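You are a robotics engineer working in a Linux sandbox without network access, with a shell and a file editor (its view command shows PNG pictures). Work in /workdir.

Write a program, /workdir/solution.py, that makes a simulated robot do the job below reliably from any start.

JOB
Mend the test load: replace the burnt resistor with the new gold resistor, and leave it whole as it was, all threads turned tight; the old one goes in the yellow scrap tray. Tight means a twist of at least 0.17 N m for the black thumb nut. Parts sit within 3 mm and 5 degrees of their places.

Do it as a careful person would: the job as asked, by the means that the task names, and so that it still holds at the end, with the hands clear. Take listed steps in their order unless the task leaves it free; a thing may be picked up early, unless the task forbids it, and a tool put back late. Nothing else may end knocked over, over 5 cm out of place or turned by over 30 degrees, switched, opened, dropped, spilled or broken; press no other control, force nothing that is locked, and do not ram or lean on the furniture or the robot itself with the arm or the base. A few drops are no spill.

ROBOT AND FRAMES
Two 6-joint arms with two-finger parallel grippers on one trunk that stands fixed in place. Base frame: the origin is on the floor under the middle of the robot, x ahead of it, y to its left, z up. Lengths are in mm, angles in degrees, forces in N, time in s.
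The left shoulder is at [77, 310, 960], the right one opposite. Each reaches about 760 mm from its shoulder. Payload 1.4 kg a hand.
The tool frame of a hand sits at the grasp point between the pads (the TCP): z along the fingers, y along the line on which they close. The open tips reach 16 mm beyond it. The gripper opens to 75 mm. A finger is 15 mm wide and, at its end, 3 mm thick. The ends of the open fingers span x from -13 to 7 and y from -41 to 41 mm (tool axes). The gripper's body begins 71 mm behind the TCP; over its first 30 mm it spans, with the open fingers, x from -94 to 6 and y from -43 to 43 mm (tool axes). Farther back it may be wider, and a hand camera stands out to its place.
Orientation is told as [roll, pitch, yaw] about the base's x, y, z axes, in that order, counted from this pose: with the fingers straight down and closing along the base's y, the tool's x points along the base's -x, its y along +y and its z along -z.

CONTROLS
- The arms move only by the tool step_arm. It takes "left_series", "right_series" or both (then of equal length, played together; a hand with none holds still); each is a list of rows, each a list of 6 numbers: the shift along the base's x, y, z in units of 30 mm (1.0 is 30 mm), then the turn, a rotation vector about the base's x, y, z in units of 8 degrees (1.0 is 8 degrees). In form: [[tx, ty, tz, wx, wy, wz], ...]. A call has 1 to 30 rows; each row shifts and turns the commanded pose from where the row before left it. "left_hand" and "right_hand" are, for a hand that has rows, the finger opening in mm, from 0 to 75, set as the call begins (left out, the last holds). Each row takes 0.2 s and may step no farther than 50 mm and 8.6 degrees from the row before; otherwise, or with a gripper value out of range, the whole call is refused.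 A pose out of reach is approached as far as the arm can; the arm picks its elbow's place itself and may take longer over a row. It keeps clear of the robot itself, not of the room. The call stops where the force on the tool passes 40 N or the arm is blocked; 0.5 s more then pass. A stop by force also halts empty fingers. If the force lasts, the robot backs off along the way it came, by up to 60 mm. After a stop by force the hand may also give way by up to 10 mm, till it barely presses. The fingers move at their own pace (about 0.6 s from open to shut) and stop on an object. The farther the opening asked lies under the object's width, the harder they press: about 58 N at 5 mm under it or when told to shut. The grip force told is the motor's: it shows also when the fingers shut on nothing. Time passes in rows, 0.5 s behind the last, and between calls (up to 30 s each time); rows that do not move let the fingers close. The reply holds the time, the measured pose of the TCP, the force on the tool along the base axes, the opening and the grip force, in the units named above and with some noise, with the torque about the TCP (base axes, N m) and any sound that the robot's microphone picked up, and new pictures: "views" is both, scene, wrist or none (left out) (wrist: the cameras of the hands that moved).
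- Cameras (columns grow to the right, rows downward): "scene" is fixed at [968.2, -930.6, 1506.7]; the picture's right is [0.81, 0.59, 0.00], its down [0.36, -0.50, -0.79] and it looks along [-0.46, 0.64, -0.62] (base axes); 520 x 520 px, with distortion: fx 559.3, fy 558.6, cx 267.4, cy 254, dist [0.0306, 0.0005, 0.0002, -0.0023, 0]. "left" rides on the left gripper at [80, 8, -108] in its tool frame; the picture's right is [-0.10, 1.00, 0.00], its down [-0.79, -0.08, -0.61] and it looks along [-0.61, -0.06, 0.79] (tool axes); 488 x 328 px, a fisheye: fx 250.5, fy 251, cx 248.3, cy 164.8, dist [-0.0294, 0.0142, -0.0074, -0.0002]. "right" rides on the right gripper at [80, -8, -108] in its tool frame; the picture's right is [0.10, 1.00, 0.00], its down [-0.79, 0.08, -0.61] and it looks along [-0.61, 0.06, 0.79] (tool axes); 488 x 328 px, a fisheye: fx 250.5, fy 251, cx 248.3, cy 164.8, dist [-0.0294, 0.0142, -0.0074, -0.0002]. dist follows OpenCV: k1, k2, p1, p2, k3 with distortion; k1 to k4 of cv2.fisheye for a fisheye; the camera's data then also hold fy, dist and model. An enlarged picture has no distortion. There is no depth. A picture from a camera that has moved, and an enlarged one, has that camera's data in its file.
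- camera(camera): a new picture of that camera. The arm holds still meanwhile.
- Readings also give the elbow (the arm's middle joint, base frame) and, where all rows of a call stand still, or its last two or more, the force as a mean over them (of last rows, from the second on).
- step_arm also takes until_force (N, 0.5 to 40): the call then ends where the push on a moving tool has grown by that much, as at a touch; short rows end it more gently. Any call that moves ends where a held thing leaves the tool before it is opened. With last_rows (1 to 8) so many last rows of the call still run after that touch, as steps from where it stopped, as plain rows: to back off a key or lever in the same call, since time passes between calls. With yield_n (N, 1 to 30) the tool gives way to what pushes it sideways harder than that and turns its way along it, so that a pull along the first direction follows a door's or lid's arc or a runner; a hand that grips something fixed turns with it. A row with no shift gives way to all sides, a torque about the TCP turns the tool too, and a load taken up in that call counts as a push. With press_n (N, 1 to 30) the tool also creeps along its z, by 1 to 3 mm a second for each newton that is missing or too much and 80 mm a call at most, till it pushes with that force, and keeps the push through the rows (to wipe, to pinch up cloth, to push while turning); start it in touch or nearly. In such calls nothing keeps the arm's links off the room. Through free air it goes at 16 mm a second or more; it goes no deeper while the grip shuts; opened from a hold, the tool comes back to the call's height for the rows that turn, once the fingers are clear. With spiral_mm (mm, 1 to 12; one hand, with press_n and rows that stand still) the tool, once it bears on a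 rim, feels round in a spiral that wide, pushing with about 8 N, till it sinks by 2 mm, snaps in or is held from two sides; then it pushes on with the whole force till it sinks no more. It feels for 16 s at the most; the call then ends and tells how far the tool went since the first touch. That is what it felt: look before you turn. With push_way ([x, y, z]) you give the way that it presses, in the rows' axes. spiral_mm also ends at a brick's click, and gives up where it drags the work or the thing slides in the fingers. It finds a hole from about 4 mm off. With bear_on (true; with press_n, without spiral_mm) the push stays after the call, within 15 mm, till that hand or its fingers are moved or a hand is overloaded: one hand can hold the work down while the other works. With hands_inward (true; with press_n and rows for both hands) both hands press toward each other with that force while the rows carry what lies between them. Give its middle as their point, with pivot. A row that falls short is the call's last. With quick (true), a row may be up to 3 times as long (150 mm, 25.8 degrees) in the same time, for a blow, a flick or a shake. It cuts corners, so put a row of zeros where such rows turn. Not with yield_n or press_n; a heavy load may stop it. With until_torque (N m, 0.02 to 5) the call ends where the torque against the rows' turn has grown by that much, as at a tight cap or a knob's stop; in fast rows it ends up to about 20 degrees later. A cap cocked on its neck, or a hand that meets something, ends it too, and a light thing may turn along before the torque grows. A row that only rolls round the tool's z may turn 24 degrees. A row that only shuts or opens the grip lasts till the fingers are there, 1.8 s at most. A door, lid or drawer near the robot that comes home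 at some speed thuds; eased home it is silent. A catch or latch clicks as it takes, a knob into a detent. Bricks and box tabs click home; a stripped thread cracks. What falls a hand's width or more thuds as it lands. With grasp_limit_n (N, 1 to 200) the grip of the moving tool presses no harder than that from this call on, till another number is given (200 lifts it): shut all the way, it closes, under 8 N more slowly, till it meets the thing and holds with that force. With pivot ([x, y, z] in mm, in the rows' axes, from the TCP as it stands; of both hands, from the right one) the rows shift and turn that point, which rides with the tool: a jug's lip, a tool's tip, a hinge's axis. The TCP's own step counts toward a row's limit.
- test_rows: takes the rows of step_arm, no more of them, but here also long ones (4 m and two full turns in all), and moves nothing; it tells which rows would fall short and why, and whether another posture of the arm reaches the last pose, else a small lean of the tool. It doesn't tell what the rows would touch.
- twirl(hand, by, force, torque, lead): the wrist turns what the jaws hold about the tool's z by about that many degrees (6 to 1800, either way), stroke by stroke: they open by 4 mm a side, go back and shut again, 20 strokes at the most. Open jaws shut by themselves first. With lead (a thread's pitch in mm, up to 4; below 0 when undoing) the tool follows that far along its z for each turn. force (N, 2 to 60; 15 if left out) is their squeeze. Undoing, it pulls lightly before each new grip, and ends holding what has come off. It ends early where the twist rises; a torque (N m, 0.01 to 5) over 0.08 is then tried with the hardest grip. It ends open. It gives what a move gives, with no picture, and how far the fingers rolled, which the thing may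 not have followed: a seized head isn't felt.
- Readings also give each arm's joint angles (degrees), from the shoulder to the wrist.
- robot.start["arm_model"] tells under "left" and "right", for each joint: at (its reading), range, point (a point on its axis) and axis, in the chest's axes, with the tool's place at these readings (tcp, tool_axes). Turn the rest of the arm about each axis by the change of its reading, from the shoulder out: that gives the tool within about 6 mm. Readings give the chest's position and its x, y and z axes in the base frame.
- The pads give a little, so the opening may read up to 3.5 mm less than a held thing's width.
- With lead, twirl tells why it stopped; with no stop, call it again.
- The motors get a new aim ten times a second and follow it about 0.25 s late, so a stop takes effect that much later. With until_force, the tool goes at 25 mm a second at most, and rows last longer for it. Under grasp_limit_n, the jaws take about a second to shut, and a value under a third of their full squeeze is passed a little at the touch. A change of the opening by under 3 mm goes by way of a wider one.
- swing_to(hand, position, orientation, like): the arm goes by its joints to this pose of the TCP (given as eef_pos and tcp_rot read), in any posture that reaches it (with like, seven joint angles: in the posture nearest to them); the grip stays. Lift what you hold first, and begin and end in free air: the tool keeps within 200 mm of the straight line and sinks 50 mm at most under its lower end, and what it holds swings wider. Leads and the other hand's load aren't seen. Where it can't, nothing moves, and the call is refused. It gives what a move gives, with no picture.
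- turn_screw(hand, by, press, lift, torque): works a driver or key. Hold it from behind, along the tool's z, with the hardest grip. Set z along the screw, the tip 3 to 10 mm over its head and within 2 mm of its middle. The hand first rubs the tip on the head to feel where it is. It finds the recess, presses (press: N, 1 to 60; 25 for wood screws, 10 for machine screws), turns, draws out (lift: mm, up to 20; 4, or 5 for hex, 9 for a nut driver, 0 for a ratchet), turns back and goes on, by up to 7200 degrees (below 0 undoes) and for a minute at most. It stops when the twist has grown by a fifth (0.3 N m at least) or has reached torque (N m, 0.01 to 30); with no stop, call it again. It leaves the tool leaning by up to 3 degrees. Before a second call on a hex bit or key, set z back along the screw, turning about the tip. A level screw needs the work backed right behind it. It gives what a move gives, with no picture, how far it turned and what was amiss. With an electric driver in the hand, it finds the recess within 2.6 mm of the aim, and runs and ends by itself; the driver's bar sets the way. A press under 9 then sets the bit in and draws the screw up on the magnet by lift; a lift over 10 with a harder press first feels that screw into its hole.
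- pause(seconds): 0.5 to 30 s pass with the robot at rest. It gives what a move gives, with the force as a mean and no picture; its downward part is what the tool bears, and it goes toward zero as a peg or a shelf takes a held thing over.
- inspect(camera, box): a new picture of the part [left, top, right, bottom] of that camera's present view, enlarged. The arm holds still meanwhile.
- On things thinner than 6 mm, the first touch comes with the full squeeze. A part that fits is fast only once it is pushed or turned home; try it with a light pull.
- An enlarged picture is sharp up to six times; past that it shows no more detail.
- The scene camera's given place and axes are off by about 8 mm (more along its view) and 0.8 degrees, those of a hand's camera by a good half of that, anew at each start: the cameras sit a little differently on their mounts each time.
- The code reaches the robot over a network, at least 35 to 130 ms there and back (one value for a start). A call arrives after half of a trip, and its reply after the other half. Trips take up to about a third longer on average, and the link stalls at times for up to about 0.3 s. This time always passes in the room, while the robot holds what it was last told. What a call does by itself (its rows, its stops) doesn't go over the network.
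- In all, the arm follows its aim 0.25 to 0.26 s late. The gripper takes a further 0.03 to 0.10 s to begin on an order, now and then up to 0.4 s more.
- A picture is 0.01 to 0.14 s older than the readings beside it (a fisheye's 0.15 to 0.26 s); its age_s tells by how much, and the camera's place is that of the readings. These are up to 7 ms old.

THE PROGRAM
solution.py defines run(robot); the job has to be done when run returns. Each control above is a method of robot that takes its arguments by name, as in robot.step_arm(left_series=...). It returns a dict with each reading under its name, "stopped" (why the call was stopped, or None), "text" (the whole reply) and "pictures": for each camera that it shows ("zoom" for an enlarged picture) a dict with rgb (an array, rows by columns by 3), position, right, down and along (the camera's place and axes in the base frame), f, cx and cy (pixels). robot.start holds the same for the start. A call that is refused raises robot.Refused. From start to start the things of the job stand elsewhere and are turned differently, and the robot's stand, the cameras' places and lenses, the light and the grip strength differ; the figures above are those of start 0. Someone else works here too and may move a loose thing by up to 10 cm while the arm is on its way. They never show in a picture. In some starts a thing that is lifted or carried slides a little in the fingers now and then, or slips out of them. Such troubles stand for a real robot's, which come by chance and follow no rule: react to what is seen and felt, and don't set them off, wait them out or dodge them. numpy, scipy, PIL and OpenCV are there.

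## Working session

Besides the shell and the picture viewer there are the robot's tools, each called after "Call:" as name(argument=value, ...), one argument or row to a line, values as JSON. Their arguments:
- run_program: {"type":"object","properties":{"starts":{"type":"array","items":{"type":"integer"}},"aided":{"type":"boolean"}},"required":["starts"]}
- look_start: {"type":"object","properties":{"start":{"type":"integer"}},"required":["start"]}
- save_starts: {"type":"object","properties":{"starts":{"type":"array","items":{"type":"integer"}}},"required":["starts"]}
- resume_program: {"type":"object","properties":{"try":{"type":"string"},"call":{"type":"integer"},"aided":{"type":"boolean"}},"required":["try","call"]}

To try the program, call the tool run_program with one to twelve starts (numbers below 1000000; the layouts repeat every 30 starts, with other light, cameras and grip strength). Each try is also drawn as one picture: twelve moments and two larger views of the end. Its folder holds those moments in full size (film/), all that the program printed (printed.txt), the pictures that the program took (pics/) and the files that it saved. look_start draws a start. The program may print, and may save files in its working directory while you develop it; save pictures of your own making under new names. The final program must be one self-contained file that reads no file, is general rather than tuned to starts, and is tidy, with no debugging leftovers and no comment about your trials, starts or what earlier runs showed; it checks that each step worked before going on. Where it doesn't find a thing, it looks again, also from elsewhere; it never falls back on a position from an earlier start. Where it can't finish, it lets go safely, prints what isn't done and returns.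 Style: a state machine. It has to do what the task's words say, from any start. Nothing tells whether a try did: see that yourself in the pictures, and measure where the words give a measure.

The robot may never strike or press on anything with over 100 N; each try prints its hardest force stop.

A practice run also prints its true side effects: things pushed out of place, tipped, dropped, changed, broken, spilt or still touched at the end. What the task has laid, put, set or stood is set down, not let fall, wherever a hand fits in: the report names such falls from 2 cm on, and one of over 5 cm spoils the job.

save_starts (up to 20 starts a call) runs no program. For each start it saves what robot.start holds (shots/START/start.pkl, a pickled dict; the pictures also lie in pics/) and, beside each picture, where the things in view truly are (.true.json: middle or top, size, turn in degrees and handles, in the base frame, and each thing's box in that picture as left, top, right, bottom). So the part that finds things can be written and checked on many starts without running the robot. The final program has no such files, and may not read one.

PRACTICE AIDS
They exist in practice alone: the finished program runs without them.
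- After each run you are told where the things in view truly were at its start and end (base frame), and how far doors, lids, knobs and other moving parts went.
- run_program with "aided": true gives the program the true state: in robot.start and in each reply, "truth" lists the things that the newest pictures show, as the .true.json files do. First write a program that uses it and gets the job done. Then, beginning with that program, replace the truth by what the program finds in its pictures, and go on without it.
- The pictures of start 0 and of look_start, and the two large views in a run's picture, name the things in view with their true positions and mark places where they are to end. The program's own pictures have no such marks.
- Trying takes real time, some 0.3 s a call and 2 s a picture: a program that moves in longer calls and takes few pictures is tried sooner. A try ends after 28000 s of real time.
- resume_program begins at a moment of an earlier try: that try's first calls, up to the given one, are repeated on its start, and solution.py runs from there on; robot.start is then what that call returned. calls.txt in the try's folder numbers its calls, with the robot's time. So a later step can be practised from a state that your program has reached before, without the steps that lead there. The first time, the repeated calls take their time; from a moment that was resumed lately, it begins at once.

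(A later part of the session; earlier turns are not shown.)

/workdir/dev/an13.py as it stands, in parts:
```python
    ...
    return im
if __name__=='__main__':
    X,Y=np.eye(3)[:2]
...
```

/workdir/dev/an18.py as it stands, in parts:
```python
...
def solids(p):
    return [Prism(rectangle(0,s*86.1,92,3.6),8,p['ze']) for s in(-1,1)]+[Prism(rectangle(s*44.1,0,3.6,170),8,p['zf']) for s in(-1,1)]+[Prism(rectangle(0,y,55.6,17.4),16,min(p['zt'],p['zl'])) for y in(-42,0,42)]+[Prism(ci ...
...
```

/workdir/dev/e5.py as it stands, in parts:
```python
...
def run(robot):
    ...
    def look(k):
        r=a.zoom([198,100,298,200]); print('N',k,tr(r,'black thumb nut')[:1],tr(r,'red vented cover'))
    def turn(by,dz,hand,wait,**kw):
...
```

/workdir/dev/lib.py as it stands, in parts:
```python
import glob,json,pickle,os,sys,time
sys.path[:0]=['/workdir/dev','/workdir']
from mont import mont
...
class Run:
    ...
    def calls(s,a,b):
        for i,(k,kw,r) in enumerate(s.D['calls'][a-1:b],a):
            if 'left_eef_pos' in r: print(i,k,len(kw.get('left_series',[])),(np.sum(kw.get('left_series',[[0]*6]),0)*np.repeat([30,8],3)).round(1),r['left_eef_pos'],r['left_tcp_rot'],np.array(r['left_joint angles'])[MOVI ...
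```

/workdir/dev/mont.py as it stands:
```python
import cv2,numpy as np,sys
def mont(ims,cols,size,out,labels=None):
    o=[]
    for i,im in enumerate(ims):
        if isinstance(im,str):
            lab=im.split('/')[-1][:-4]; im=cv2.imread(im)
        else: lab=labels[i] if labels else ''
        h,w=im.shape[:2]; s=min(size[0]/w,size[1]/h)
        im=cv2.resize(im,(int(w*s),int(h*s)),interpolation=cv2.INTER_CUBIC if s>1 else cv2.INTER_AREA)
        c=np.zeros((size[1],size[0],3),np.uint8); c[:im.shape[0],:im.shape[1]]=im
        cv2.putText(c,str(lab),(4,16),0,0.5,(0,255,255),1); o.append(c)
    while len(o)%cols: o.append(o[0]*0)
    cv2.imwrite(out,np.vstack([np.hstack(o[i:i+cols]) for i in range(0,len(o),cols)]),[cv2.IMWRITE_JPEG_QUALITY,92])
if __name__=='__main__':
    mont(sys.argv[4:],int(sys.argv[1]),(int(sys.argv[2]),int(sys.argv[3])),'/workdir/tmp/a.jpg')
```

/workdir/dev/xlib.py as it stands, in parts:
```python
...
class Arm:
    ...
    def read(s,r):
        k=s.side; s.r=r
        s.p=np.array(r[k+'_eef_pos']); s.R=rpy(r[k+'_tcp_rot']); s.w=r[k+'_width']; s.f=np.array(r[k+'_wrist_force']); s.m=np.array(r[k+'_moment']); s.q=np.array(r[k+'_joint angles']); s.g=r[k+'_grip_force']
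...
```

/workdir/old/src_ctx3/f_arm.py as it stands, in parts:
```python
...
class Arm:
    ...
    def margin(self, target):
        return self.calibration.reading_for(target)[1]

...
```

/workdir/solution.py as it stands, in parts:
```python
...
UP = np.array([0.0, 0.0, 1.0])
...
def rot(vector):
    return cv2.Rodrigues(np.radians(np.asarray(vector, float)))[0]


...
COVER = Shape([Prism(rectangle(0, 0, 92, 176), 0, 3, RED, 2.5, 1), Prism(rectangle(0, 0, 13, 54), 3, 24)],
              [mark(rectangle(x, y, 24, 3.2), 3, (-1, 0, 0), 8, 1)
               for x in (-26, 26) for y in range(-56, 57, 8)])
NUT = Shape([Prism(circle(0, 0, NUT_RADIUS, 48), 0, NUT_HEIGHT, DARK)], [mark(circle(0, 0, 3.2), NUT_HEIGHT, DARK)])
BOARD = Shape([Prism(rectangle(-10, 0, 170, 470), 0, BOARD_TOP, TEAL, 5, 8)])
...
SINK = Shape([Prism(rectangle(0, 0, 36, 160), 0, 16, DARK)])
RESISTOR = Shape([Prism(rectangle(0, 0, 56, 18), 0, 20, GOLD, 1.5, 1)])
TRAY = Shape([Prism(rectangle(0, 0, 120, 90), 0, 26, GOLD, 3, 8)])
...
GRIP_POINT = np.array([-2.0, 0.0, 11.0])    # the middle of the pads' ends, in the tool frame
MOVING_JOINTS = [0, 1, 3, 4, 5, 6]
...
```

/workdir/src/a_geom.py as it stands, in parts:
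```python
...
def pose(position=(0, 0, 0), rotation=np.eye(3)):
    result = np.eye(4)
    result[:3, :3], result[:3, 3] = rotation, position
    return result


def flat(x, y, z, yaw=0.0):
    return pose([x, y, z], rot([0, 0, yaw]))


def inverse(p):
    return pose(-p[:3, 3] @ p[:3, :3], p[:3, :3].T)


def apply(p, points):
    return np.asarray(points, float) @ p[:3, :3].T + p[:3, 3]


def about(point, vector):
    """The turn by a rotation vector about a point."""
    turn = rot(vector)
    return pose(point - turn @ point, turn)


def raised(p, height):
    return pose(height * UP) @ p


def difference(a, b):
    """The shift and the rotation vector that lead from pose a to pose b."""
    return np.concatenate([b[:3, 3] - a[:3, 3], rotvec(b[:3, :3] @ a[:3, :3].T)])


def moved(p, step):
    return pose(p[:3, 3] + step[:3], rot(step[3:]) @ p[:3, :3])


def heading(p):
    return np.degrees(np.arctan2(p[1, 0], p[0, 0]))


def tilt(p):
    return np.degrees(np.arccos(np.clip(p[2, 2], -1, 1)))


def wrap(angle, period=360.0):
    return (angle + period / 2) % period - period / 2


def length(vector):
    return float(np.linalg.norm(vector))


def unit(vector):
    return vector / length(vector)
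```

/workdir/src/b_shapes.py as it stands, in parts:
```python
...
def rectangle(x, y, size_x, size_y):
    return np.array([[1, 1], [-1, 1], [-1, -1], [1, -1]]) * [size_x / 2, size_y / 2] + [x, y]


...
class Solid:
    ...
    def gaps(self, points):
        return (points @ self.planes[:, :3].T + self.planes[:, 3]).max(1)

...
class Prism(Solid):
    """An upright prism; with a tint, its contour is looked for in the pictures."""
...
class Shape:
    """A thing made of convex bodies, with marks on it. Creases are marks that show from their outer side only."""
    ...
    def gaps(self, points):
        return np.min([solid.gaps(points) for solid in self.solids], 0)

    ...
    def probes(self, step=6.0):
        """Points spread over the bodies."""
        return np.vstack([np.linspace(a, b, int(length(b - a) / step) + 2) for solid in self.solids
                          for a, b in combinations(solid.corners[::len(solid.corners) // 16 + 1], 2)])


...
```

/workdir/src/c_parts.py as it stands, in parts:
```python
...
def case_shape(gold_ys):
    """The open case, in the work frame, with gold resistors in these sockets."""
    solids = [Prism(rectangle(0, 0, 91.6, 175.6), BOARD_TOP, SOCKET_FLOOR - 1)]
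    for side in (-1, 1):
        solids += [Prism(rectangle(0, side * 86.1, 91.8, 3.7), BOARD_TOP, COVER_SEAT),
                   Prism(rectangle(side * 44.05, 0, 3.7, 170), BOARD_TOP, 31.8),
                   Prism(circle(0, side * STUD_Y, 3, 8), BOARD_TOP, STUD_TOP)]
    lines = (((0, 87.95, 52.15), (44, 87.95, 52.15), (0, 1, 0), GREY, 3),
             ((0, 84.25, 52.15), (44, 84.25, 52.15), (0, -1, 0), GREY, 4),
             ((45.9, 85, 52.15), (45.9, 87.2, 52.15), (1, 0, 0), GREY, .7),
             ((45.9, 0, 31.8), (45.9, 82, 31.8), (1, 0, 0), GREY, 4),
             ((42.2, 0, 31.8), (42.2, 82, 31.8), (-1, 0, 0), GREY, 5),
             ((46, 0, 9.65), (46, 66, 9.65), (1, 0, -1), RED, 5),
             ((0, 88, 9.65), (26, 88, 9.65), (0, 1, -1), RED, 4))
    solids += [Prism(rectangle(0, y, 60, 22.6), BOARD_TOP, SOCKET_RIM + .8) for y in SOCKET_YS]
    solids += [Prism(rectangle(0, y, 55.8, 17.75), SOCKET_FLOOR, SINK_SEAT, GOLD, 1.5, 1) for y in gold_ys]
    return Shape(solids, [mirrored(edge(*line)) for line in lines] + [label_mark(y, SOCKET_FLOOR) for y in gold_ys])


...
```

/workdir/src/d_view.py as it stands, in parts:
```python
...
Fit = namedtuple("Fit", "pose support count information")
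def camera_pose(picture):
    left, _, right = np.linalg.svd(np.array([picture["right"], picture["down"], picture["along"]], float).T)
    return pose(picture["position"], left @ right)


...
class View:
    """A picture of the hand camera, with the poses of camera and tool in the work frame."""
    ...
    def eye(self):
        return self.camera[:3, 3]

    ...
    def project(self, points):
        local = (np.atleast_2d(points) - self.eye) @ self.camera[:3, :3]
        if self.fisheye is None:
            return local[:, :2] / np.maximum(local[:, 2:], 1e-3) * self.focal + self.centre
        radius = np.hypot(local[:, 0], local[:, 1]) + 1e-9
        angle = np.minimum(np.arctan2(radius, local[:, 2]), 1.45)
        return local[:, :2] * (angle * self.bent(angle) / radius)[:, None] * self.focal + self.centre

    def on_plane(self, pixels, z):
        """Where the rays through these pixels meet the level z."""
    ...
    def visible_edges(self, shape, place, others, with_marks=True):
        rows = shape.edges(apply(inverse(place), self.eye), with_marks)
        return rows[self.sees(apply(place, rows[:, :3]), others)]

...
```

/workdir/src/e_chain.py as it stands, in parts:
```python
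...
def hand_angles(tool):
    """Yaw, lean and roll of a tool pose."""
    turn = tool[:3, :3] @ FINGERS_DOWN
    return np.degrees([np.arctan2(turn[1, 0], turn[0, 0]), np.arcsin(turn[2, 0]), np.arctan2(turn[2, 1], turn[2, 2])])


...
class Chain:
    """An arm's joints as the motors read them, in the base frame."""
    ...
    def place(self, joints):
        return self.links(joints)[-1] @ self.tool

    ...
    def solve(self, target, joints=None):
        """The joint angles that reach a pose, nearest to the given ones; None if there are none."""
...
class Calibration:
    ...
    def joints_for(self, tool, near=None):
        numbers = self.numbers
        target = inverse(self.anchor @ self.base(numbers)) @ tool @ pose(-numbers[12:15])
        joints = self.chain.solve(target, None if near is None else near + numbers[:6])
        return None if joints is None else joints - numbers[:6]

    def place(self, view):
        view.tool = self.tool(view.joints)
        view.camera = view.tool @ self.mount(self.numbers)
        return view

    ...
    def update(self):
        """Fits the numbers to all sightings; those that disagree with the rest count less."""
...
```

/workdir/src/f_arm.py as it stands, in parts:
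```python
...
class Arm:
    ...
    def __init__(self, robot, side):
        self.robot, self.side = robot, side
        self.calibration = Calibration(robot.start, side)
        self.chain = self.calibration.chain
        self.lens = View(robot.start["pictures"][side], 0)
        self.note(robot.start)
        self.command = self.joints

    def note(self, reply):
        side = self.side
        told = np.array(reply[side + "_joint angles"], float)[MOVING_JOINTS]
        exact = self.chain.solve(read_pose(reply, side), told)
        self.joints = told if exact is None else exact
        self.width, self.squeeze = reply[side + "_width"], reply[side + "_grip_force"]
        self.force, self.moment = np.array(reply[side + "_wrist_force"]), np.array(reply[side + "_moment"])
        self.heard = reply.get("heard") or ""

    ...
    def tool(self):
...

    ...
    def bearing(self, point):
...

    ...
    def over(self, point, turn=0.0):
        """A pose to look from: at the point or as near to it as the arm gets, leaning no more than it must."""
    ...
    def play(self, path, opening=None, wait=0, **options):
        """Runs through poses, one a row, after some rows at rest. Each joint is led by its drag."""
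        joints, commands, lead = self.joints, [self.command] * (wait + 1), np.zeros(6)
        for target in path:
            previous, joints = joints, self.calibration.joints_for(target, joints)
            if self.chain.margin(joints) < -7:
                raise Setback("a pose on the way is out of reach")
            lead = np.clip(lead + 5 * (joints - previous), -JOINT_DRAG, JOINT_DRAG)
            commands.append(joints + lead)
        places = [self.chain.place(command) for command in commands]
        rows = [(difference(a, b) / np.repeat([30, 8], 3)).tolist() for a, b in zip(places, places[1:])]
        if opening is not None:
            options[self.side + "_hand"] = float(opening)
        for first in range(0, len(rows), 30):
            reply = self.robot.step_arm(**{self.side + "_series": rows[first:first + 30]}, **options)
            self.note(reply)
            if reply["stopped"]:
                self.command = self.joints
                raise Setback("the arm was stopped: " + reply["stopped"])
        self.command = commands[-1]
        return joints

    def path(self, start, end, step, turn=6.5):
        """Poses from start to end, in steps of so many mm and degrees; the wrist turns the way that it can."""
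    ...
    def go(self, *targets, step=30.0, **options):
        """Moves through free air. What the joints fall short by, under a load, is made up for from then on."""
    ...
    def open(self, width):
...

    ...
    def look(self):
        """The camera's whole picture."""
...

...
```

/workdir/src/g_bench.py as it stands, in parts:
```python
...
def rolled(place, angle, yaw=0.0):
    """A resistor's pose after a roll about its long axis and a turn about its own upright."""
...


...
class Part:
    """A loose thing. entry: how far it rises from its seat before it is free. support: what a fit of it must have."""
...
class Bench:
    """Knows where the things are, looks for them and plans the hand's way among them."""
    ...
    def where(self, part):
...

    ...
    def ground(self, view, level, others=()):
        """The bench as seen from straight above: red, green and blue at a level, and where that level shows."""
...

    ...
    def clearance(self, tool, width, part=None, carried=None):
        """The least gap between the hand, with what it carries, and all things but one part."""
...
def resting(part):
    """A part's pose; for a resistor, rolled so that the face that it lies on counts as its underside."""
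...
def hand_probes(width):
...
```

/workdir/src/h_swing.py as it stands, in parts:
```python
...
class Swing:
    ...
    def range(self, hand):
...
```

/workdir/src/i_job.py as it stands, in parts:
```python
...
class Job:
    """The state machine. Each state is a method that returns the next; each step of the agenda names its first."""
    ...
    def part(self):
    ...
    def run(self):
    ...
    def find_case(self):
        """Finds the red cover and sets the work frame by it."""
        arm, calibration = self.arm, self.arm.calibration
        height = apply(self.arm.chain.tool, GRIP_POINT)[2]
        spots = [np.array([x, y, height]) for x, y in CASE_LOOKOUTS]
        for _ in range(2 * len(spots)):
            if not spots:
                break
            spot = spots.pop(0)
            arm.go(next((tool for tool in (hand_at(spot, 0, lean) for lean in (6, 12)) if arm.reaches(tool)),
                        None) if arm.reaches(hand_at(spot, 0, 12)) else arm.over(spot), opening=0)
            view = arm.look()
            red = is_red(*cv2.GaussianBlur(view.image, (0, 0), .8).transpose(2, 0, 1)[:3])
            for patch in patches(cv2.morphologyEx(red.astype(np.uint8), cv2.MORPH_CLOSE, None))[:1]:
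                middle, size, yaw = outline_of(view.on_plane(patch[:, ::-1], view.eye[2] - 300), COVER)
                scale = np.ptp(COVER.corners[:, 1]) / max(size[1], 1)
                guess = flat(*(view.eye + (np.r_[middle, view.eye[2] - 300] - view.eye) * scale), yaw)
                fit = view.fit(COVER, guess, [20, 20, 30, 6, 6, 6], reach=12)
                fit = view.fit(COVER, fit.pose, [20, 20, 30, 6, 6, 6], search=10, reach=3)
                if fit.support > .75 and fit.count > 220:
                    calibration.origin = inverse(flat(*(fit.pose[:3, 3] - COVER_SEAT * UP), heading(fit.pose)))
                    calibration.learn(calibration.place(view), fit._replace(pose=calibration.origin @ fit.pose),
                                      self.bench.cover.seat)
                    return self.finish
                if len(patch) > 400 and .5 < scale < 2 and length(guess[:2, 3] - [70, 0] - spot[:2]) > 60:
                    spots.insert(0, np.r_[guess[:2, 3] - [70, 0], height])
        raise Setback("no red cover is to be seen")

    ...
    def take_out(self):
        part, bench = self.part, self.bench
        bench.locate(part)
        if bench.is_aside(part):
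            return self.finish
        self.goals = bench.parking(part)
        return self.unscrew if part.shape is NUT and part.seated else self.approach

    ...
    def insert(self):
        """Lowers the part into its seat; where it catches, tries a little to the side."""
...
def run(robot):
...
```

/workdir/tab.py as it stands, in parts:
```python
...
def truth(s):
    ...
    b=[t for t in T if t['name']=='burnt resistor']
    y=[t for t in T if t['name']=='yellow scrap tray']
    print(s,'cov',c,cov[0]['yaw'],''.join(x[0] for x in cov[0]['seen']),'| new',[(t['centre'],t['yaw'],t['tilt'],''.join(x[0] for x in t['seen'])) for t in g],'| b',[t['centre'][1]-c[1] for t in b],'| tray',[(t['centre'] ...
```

```bash
cd /workdir && python - <<'E'
p='src/i_job.py'; s=open(p).read()
old=s[s.index("            arm.go(next((tool for tool in"):s.index("            view = arm.look()\n            red")]
s=s.replace(old,"            arm.go(arm.over(spot, -arm.bearing(spot)), opening=0)\n")
open(p,'w').write(s)
p='src/f_arm.py'; s=open(p).read()
s=s.replace('''        for target in path:
            previous, joints = joints, self.calibration.joints_for(target, joints)
            if self.chain.margin(joints) < -7:''','''        least = min(self.chain.margin(joints) - 2, -7)
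        for target in path:
            previous, joints = joints, self.calibration.joints_for(target, joints)
            if self.chain.margin(joints) < least:''')
open(p,'w').write(s)
E
cat > dev/mock.py <<'E'
"""kinematic mock with oracle fits: checks logic, reach and clearances"""
import sys; sys.path.insert(0,'/workdir/dev')
from lib import *
import lib, tab, traceback
rng=np.random.default_rng(0)
class Ob:
    def __init__(s,name,shape,place,col): s.name,s.shape,s.place,s.col=name,shape,place,np.array(col,float); s.fixed=None; s.turns=0
class Mock:
    class Refused(Exception): pass
    def __init__(s,n,verbose=False):
        s.start=pickle.load(open(f'/workdir/shots/{n}/start.pkl','rb')); T=tab.truth(n); s.verbose=verbose
        c=np.array([t for t in T if t['name']=='red vented cover'][0]['centre']); s.W=W=flat(c[0],c[1],800)
        g=[t for t in T if t['name']=='gold resistor' and t['centre'][2]!=826][0]; y=[t for t in T if t['name']=='yellow scrap tray']
        R=rot([0,0,g['yaw']+90])
        if g['tilt']>45: R=R@rot([90*(1 if n%4 else -1),0,0])
        elif g['tilt']:
            out=np.array([-1,0,0]) if g['centre'][0]-c[0]<-60 else np.array([1,0,0]) if g['centre'][0]-c[0]>60 else np.array([0,1,0])
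            R=rot(np.cross(UP,out)*g['tilt'])@R
        G,K=(220,170,40),(30,30,30)
        s.obs=[Ob('nutL',NUT,W@flat(0,72,55),K),Ob('nutR',NUT,W@flat(0,-72,55),K),Ob('cover',COVER,W@flat(0,0,52),(210,70,60)),Ob('sink',SINK,W@flat(0,0,36),K),
               Ob('burnt',BURNT,W@flat(0,0,16),(60,48,35)),Ob('spare',RESISTOR,pose(np.array(g['centre'])-10*R[:,2],R),G),
               Ob('tray',Shape(TRAY.solids+[Prism(rectangle(0,0,120,90),0,4)]),flat(*y[0]['centre'][:2],808,y[0]['yaw']+90) if y else W@flat(0,-175,8),(230,200,30))]
        s.O={o.name:o for o in s.obs}
        for k in('nutL','nutR'): s.O[k].fixed='thread'
        s.O['burnt'].fixed='snap'
        s.static=[Ob('case',case_shape(()),W,(150,150,155)),Ob('board',BOARD,W,(80,170,165))]+[Ob('gold',RESISTOR,W@flat(0,y,16),G) for y in(-42,42)]
        s.ch={k:Chain(s.start,k) for k in('left','right')}; s.cmd={k:s.ch[k].tool.copy() for k in s.ch}; s.tool=dict(s.cmd); s.q={k:s.ch[k].zero.copy() for k in s.ch}
        s.mount=inverse(s.ch['left'].tool)@camera_pose(s.start['pictures']['left']); s.w=75.; s.held=None; s.t=0; s.n=0; s.pics=0; s.mz=0; s.bad=set(); s.mingap=(99,'')
        s.lens=View(s.start['pictures']['left'],0)
    def reply(s,**k):
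        s.n+=1; r=dict(stopped=None,text='',clock=s.t,**k)
        for a in s.ch:
            T=s.tool[a]; y,l,ro=hand_angles(T); q=np.zeros(7); q[MOVING_JOINTS]=s.q[a]
            r.update({a+'_eef_pos':T[:3,3],a+'_tcp_rot':[ro,-l,y],a+'_joint angles':q,a+'_width':s.w,a+'_grip_force':20*(s.held is not None),a+'_wrist_force':[0,0,0],a+'_moment':[0,0,s.mz]})
        return r
    def support(s,o,P):
        L=inverse(s.W)@P; x,y=L[:2,3]
        if abs(x)<3 and o.name.startswith('nut') and abs(abs(y)-72)<3: return 861
        if abs(x)<3 and abs(y)<3: return 800+{'cover':52,'sink':36,'spare':16,'burnt':16}[o.name]
        if (abs((inverse(s.O['tray'].place)@P)[:2,3])<[57,42]).all(): return s.O['tray'].place[2,3]+4
        return 808 if abs(x+10)<85 and abs(y)<235 else 800
    def step_arm(s,left_series=None,right_series=None,left_hand=None,quick=False,grasp_limit_n=None):
        a='left' if left_series else 'right'; rows=np.array(left_series or right_series)*np.repeat([30,8],3)
        assert len(rows)<=30
        for r in rows:
            if length(r[:3])>50*(3 if quick else 1) or length(r[3:])>8.6*(3 if quick else 1): raise Exception(f'row too long {r}')
        if left_hand is not None:
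            if left_hand>0 and s.held:
                o=s.held; s.held=None
                if not o.fixed:
                    p=Part('',o.shape,0,0); p.place=o.place; up=resting(p)[:3,2]; m=apply(o.place,o.shape.corners.mean(0)); ax=np.cross(up,UP)
                    if length(ax)>1e-6: o.place=about(m,unit(ax)*np.degrees(np.arcsin(length(ax))))@o.place
                    fall=apply(o.place,o.shape.corners)[:,2].min()-s.support(o,o.place); o.place=raised(o.place,-fall)
                    if fall>3: s.bad.add(f'fall {o.name} {fall:.0f}')
            if left_hand>0 or not s.held: s.w=left_hand
            if left_hand==0 and not s.held:
                T=s.tool['left']; g=apply(T,GRIP_POINT); o=min(s.obs[:6],key=lambda o:o.shape.gaps(apply(inverse(o.place),[g]))[0])
                if o.shape.gaps(apply(inverse(o.place),[g]))[0]<0:
                    s.held=o; s.rel=inverse(T)@o.place; s.w=np.ptp(apply(s.rel,o.shape.solids[-1].corners)[:,1])
        for r in rows:
            s.t+=.2; old=s.tool[a]; T=s.cmd[a]=moved(s.cmd[a],r); o=s.held if a=='left' else None
            if o:
                P=T@s.rel
                if o.fixed=='thread':
                    d=wrap(heading(T)-heading(old)); s.mz=0
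                    o.turns+=d/360
                    if o.turns<0: s.mz=min(-o.turns*360*.03,.5); o.turns=max(o.turns,-.1)
                    z=855+np.clip(o.turns,0,6); side=length(P[:2,3]-o.place[:2,3])
                    if side>2.5: s.bad.add(f'nut pushed {side:.0f}')
                    o.place=flat(*o.place[:2,3],z)
                    if o.turns>6: o.fixed=None
                    else: T=raised(T,z-P[2,3])
                elif o.fixed=='snap':
                    if P[2,3]-816>5: o.fixed=None
                    else: T=raised(T,816-P[2,3])
                if not o.fixed:
                    d=s.support(o,P)-apply(P,o.shape.corners)[:,2].min()
                    if d>0 and (d<25 and not(o.name=='spare' and s.support(o,P)==808 and tilt(P)>8 and tilt(P)<18)): T=raised(T,d)
                    o.place=T@s.rel
                    if o.name.startswith('nut') and s.support(o,P)==861 and d>-.1 and wrap(heading(T)-heading(old))<-2: o.fixed='thread'; o.turns=6
                    if o.name=='spare' and s.support(o,P)==816 and d>5: o.fixed='snap'
            q=s.ch[a].solve(T,s.q[a]); assert q is not None
            if (q<s.ch[a].limits[:,0]).any() or (q>s.ch[a].limits[:,1]).any(): s.bad.add('limit '+a)
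            s.q[a]=q; s.tool[a]=T
            if a=='left':
                pts=apply(T,hand_probes(round(s.w))); pts=pts[pts[:,2]<900]
                if len(pts):
                    for b in s.obs+s.static:
                        if b is s.held: continue
                        g=b.shape.gaps(apply(inverse(b.place),pts)).min()
                        if g<s.mingap[0]: s.mingap=(round(g,1),b.name,s.n)
                    if pts[:,2].min()<800: s.bad.add('table')
        s.t+=.6
        return s.reply()
    def render(s,pic,size):
        C=s.tool['left']@s.mount; pic=dict(pic,position=C[:3,3],right=C[:3,0],down=C[:3,1],along=C[:3,2],rgb=np.zeros((*size,3),np.uint8))
        v=View(pic,s.w); v.camera=C; px=np.stack(np.meshgrid(np.arange(size[1]),np.arange(size[0])),-1).reshape(-1,2)
        G=v.on_plane(px,800); D=G-v.eye; t=np.ones(len(px)); col=np.tile([90.,86,80],(len(px),1))
        for o in s.obs+s.static:
            back=inverse(o.place); e=apply(back,v.eye)
            for so in o.shape.solids:
                u=v.project(apply(o.place,Shape([so]).probes(30))); I=np.flatnonzero(((px>=u.min(0)-3)&(px<=u.max(0)+3)).all(1))
                d=D[I]@back[:3,:3].T; rate=d@so.planes[:,:3].T; out=so.planes[:,:3]@e+so.planes[:,3]; cr=-out/np.where(abs(rate)<1e-9,1e-9,rate)
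                en=np.where(rate<0,cr,0).max(1); le=np.where(rate>=0,cr,9).min(1); hit=(en<le)&(en<t[I]); J=I[hit]; t[J]=en[hit]; col[J]=o.col
                if o.shape is RESISTOR:
                    p=e+d[hit]*en[hit,None]; ink=(p[:,2]>19.9)&(abs(p[:,1])<4)&(np.sin(p[:,0]*.6+(p[:,0]/14)**2+p[:,1]*.3)>.3)&(p[:,0]<12); col[J[ink]]*=.3
        pic['rgb']=col.reshape(*size,3).astype(np.uint8); s.pics+=1; return pic
    def camera(s,camera): return s.reply(pictures={camera:s.render(s.start['pictures']['left'],(328,488))})
    def inspect(s,camera,box):
        l=s.lens; assert box[2]>box[0] and box[3]>box[1] and min(box)>=0
        u=(np.array([[box[0],box[1]],[box[2],box[3]],[box[0],box[3]],[box[2],box[1]]])-l.centre)/l.focal; r=np.hypot(*u.T)[:,None]+1e-9; u=u/r*np.tan(np.minimum(r,1.1))
        f=200/np.ptp(u,axis=0).max(); return s.reply(pictures={'zoom':s.render(dict(f=f,cx=-u[:,0].min()*f,cy=-u[:,1].min()*f),tuple((np.ptp(u,axis=0)*f+1).astype(int)[::-1]))})
def oracle(self,shape,guess,spread,others=(),search=0,turn=0,reach=1.5):
    M=lib.M; info=np.diag([100.]*6)
    if not shape.solids: return Fit(np.eye(4),1.,50,info)
    toV=self.camera@inverse(M.tool['left']@M.mount)
    if len(shape.solids)>8: cands=[M.W]
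    else: cands=[o.place for o in M.obs if o.shape is shape or (shape is BLOCK and o.name=='spare') or (shape is TRAY_OUTLINE and o.name=='tray')]
    out=[]
    for P in cands:
        P=toV@P
        if shape is NUT: alts=[P@flat(0,0,0,heading(guess)-heading(P))]
        elif shape is BLOCK: alts=[rolled(P,a,b) for a in(0,90,180,270) for b in(0,180)]
        else: alts=[P,P@flat(0,0,0,180)]
        out+=alts
    P=min(out,key=lambda P:length(difference(guess,P)))
    d=difference(guess,P); n=len(self.visible_edges(shape,P,others))
    if length(d[:3])>search+reach+12 or length(d[3:])>30: return Fit(guess,0.,0,info*0)
    return Fit(moved(P,rng.normal(0,1,6)*.05),.9,n,info)
View.fit=oracle
def one(n,verbose):
    M=lib.M=Mock(n); t0=time.time(); job=Job(M); trace=[]
    orig=job.finish
    for name in [k for k,f in vars(Job).items() if callable(f) and k in('approach','carry','let_go','recover','tighten')]:
        def w(f=getattr(job,name),name=name):
            r=f()
            if name=='carry': trace.append(f"{job.part.name[:5]}>{job.goal[:2,3].round().astype(int)}{heading(job.goal):.0f}/{hand_angles(job.goal@inverse(job.part.hold))[:2].round().astype(int)}")
            if name=='tighten': trace.append(f'swing{job.swing.high-job.swing.low:.0f}' if job.swing else '')
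            if verbose: print(name,M.n,job.agenda[0].words)
            return r
        setattr(job,name,w)
    try: job.run()
    except Exception: traceback.print_exc()
    L={o.name:inverse(M.W)@o.place for o in M.obs}
    print(n,'calls',M.n,'pics',M.pics,'t',round(M.t),'cpu',round(time.time()-t0),M.bad,M.mingap,'spare',L['spare'][:3,3].round(1),round(heading(L['spare'])),'nuts',[round(M.O[k].turns,2) for k in('nutL','nutR')]); print('   ',' '.join(trace),flush=True)
if __name__=='__main__':
    for n in sys.argv[1:]:
        if n!='v': one(int(n),'v' in sys.argv)
E
timeout 500 python dev/mock.py v 0 2>&1 | tail -50
```

```text
carry 92 take off the left thumb nut
let_go 104 take off the left thumb nut
carry 189 take off the right thumb nut
let_go 201 take off the right thumb nut
approach 212 take off the cover
carry 226 take off the cover
let_go 238 take off the cover
approach 251 take out the heat sink
Could not take out the heat sink: there is no place to put the heat sink
recover 279 take out the heat sink
Could not take out the heat sink: there is no place to put the heat sink
recover 292 take out the heat sink
Could not take out the heat sink: there is no place to put the heat sink
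recover 305 take out the heat sink
Could not take out the heat sink: there is no place to put the heat sink
recover 318 take out the heat sink
Could not take out the heat sink: there is no place to put the heat sink
recover 331 take out the heat sink
Could not take out the heat sink: there is no place to put the heat sink
recover 344 take out the heat sink
Could not take out the heat sink: there is no place to put the heat sink
Not done: take out the heat sink; read the labels; put the burnt resistor in the scrap tray; fit the new resistor; fit the heat sink; fit the cover; fit the left thumb nut; fit the right thumb nut; take the hand clear
0 calls 408 pics 74 t 510 cpu 13 {'fall sink 20'} (np.float64(1.4), 'burnt', 255) spare [ 82.6 171.    6.3] -39 nuts [np.float64(6.01), np.float64(6.01)]
    left >[  0 134]-30/[-9 20] right>[-50 134]-30/[-23  36] cover>[-22 342]0/[ 0 22]
```

```bash
cd /workdir && cat > tmp/t1.py <<'E'
import sys; sys.path.insert(0,'/workdir/dev')
from mock import *
oc=Bench.choose
def ch(self,part,ways,goals):
    r=oc(self,part,ways,goals)
    if part.name=='heat sink':
        print('choose',len(ways),[(g.cost.round(1),g.pose[:3,3].round(),round(heading(g.pose))) for g in goals], r and r[1][:3,3])
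        for g in goals[:4]:
            T=g.pose@inverse(ways[0].hold); print('  ',hand_angles(T).round(),self.arm.chain.margin(self.arm.calibration.joints_for(T)),self.arm.chain.margin(self.arm.calibration.joints_for(raised(T,45))),self.clearance(T,54,part))
        if r is None: sys.exit()
    return r
Bench.choose=ch
of=Bench.free_ground; k=[]
def fg(self,view):
    f=of(self,view); c,_=self.ground(view,8); im=c[::-1].transpose(1,2,0).clip(0,255).astype(np.uint8).copy(); im[f[8.]|f[0.],2]=255; k.append(im); mont(k,2,(880,400),'tmp/a.jpg',list(range(9))); return f
Bench.free_ground=fg
one(0,False)
E
python tmp/t1.py
```

```text
choose 4 [(np.float64(24.2), array([   0., -324.,    0.]), 90), (np.float64(25.0), array([ -20., -340.,    0.]), 90), (np.float64(25.8), array([   0., -356.,    0.]), 90), (np.float64(31.7), array([  0., 474.,   0.]), 90), (np.float64(32.5), array([-20., 490.,   0.]), 90), (np.float64(24.2), array([   0., -324.,    0.]), -90), (np.float64(25.0), array([ -20., -340.,    0.]), -90), (np.float64(25.8), array([   0., -356.,    0.]), -90), (np.float64(31.7), array([  0., 474.,   0.]), -90), (np.float64(32.5), array([-20., 490.,   0.]), -90)] [  0. 474.   0.]
   [ 0. 22.  0.] -90.0 -90.0 3.5
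   [ 0. 22.  0.] -90.0 -90.0 3.5
   [ 0. 22.  0.] -90.0 -90.0 3.5
   [ 0. 22.  0.] 48.39248510945289 39.56244411624355 3.5
choose 1 [(np.float64(24.2), array([   0., -324.,    0.]), 90), (np.float64(25.0), array([ -20., -340.,    0.]), 90), (np.float64(25.8), array([   0., -356.,    0.]), 90), (np.float64(31.7), array([  0., 474.,   0.]), 90), (np.float64(32.5), array([-20., 490.,   0.]), 90), (np.float64(24.2), array([   0., -324.,    0.]), -90), (np.float64(25.0), array([ -20., -340.,    0.]), -90), (np.float64(25.8), array([   0., -356.,    0.]), -90), (np.float64(31.7), array([  0., 474.,   0.]), -90), (np.float64(32.5), array([-20., 490.,   0.]), -90)] None
   [ 1. 22.  0.] -90.0 -90.0 1.3259627400345266
   [ 1. 22.  0.] -90.0 -90.0 1.3259627400345266
   [ 1. 22.  0.] -90.0 -90.0 1.3259627400345266
   [ 1. 22.  0.] 48.78545587508884 39.962461254307684 1.3259627400345266
```

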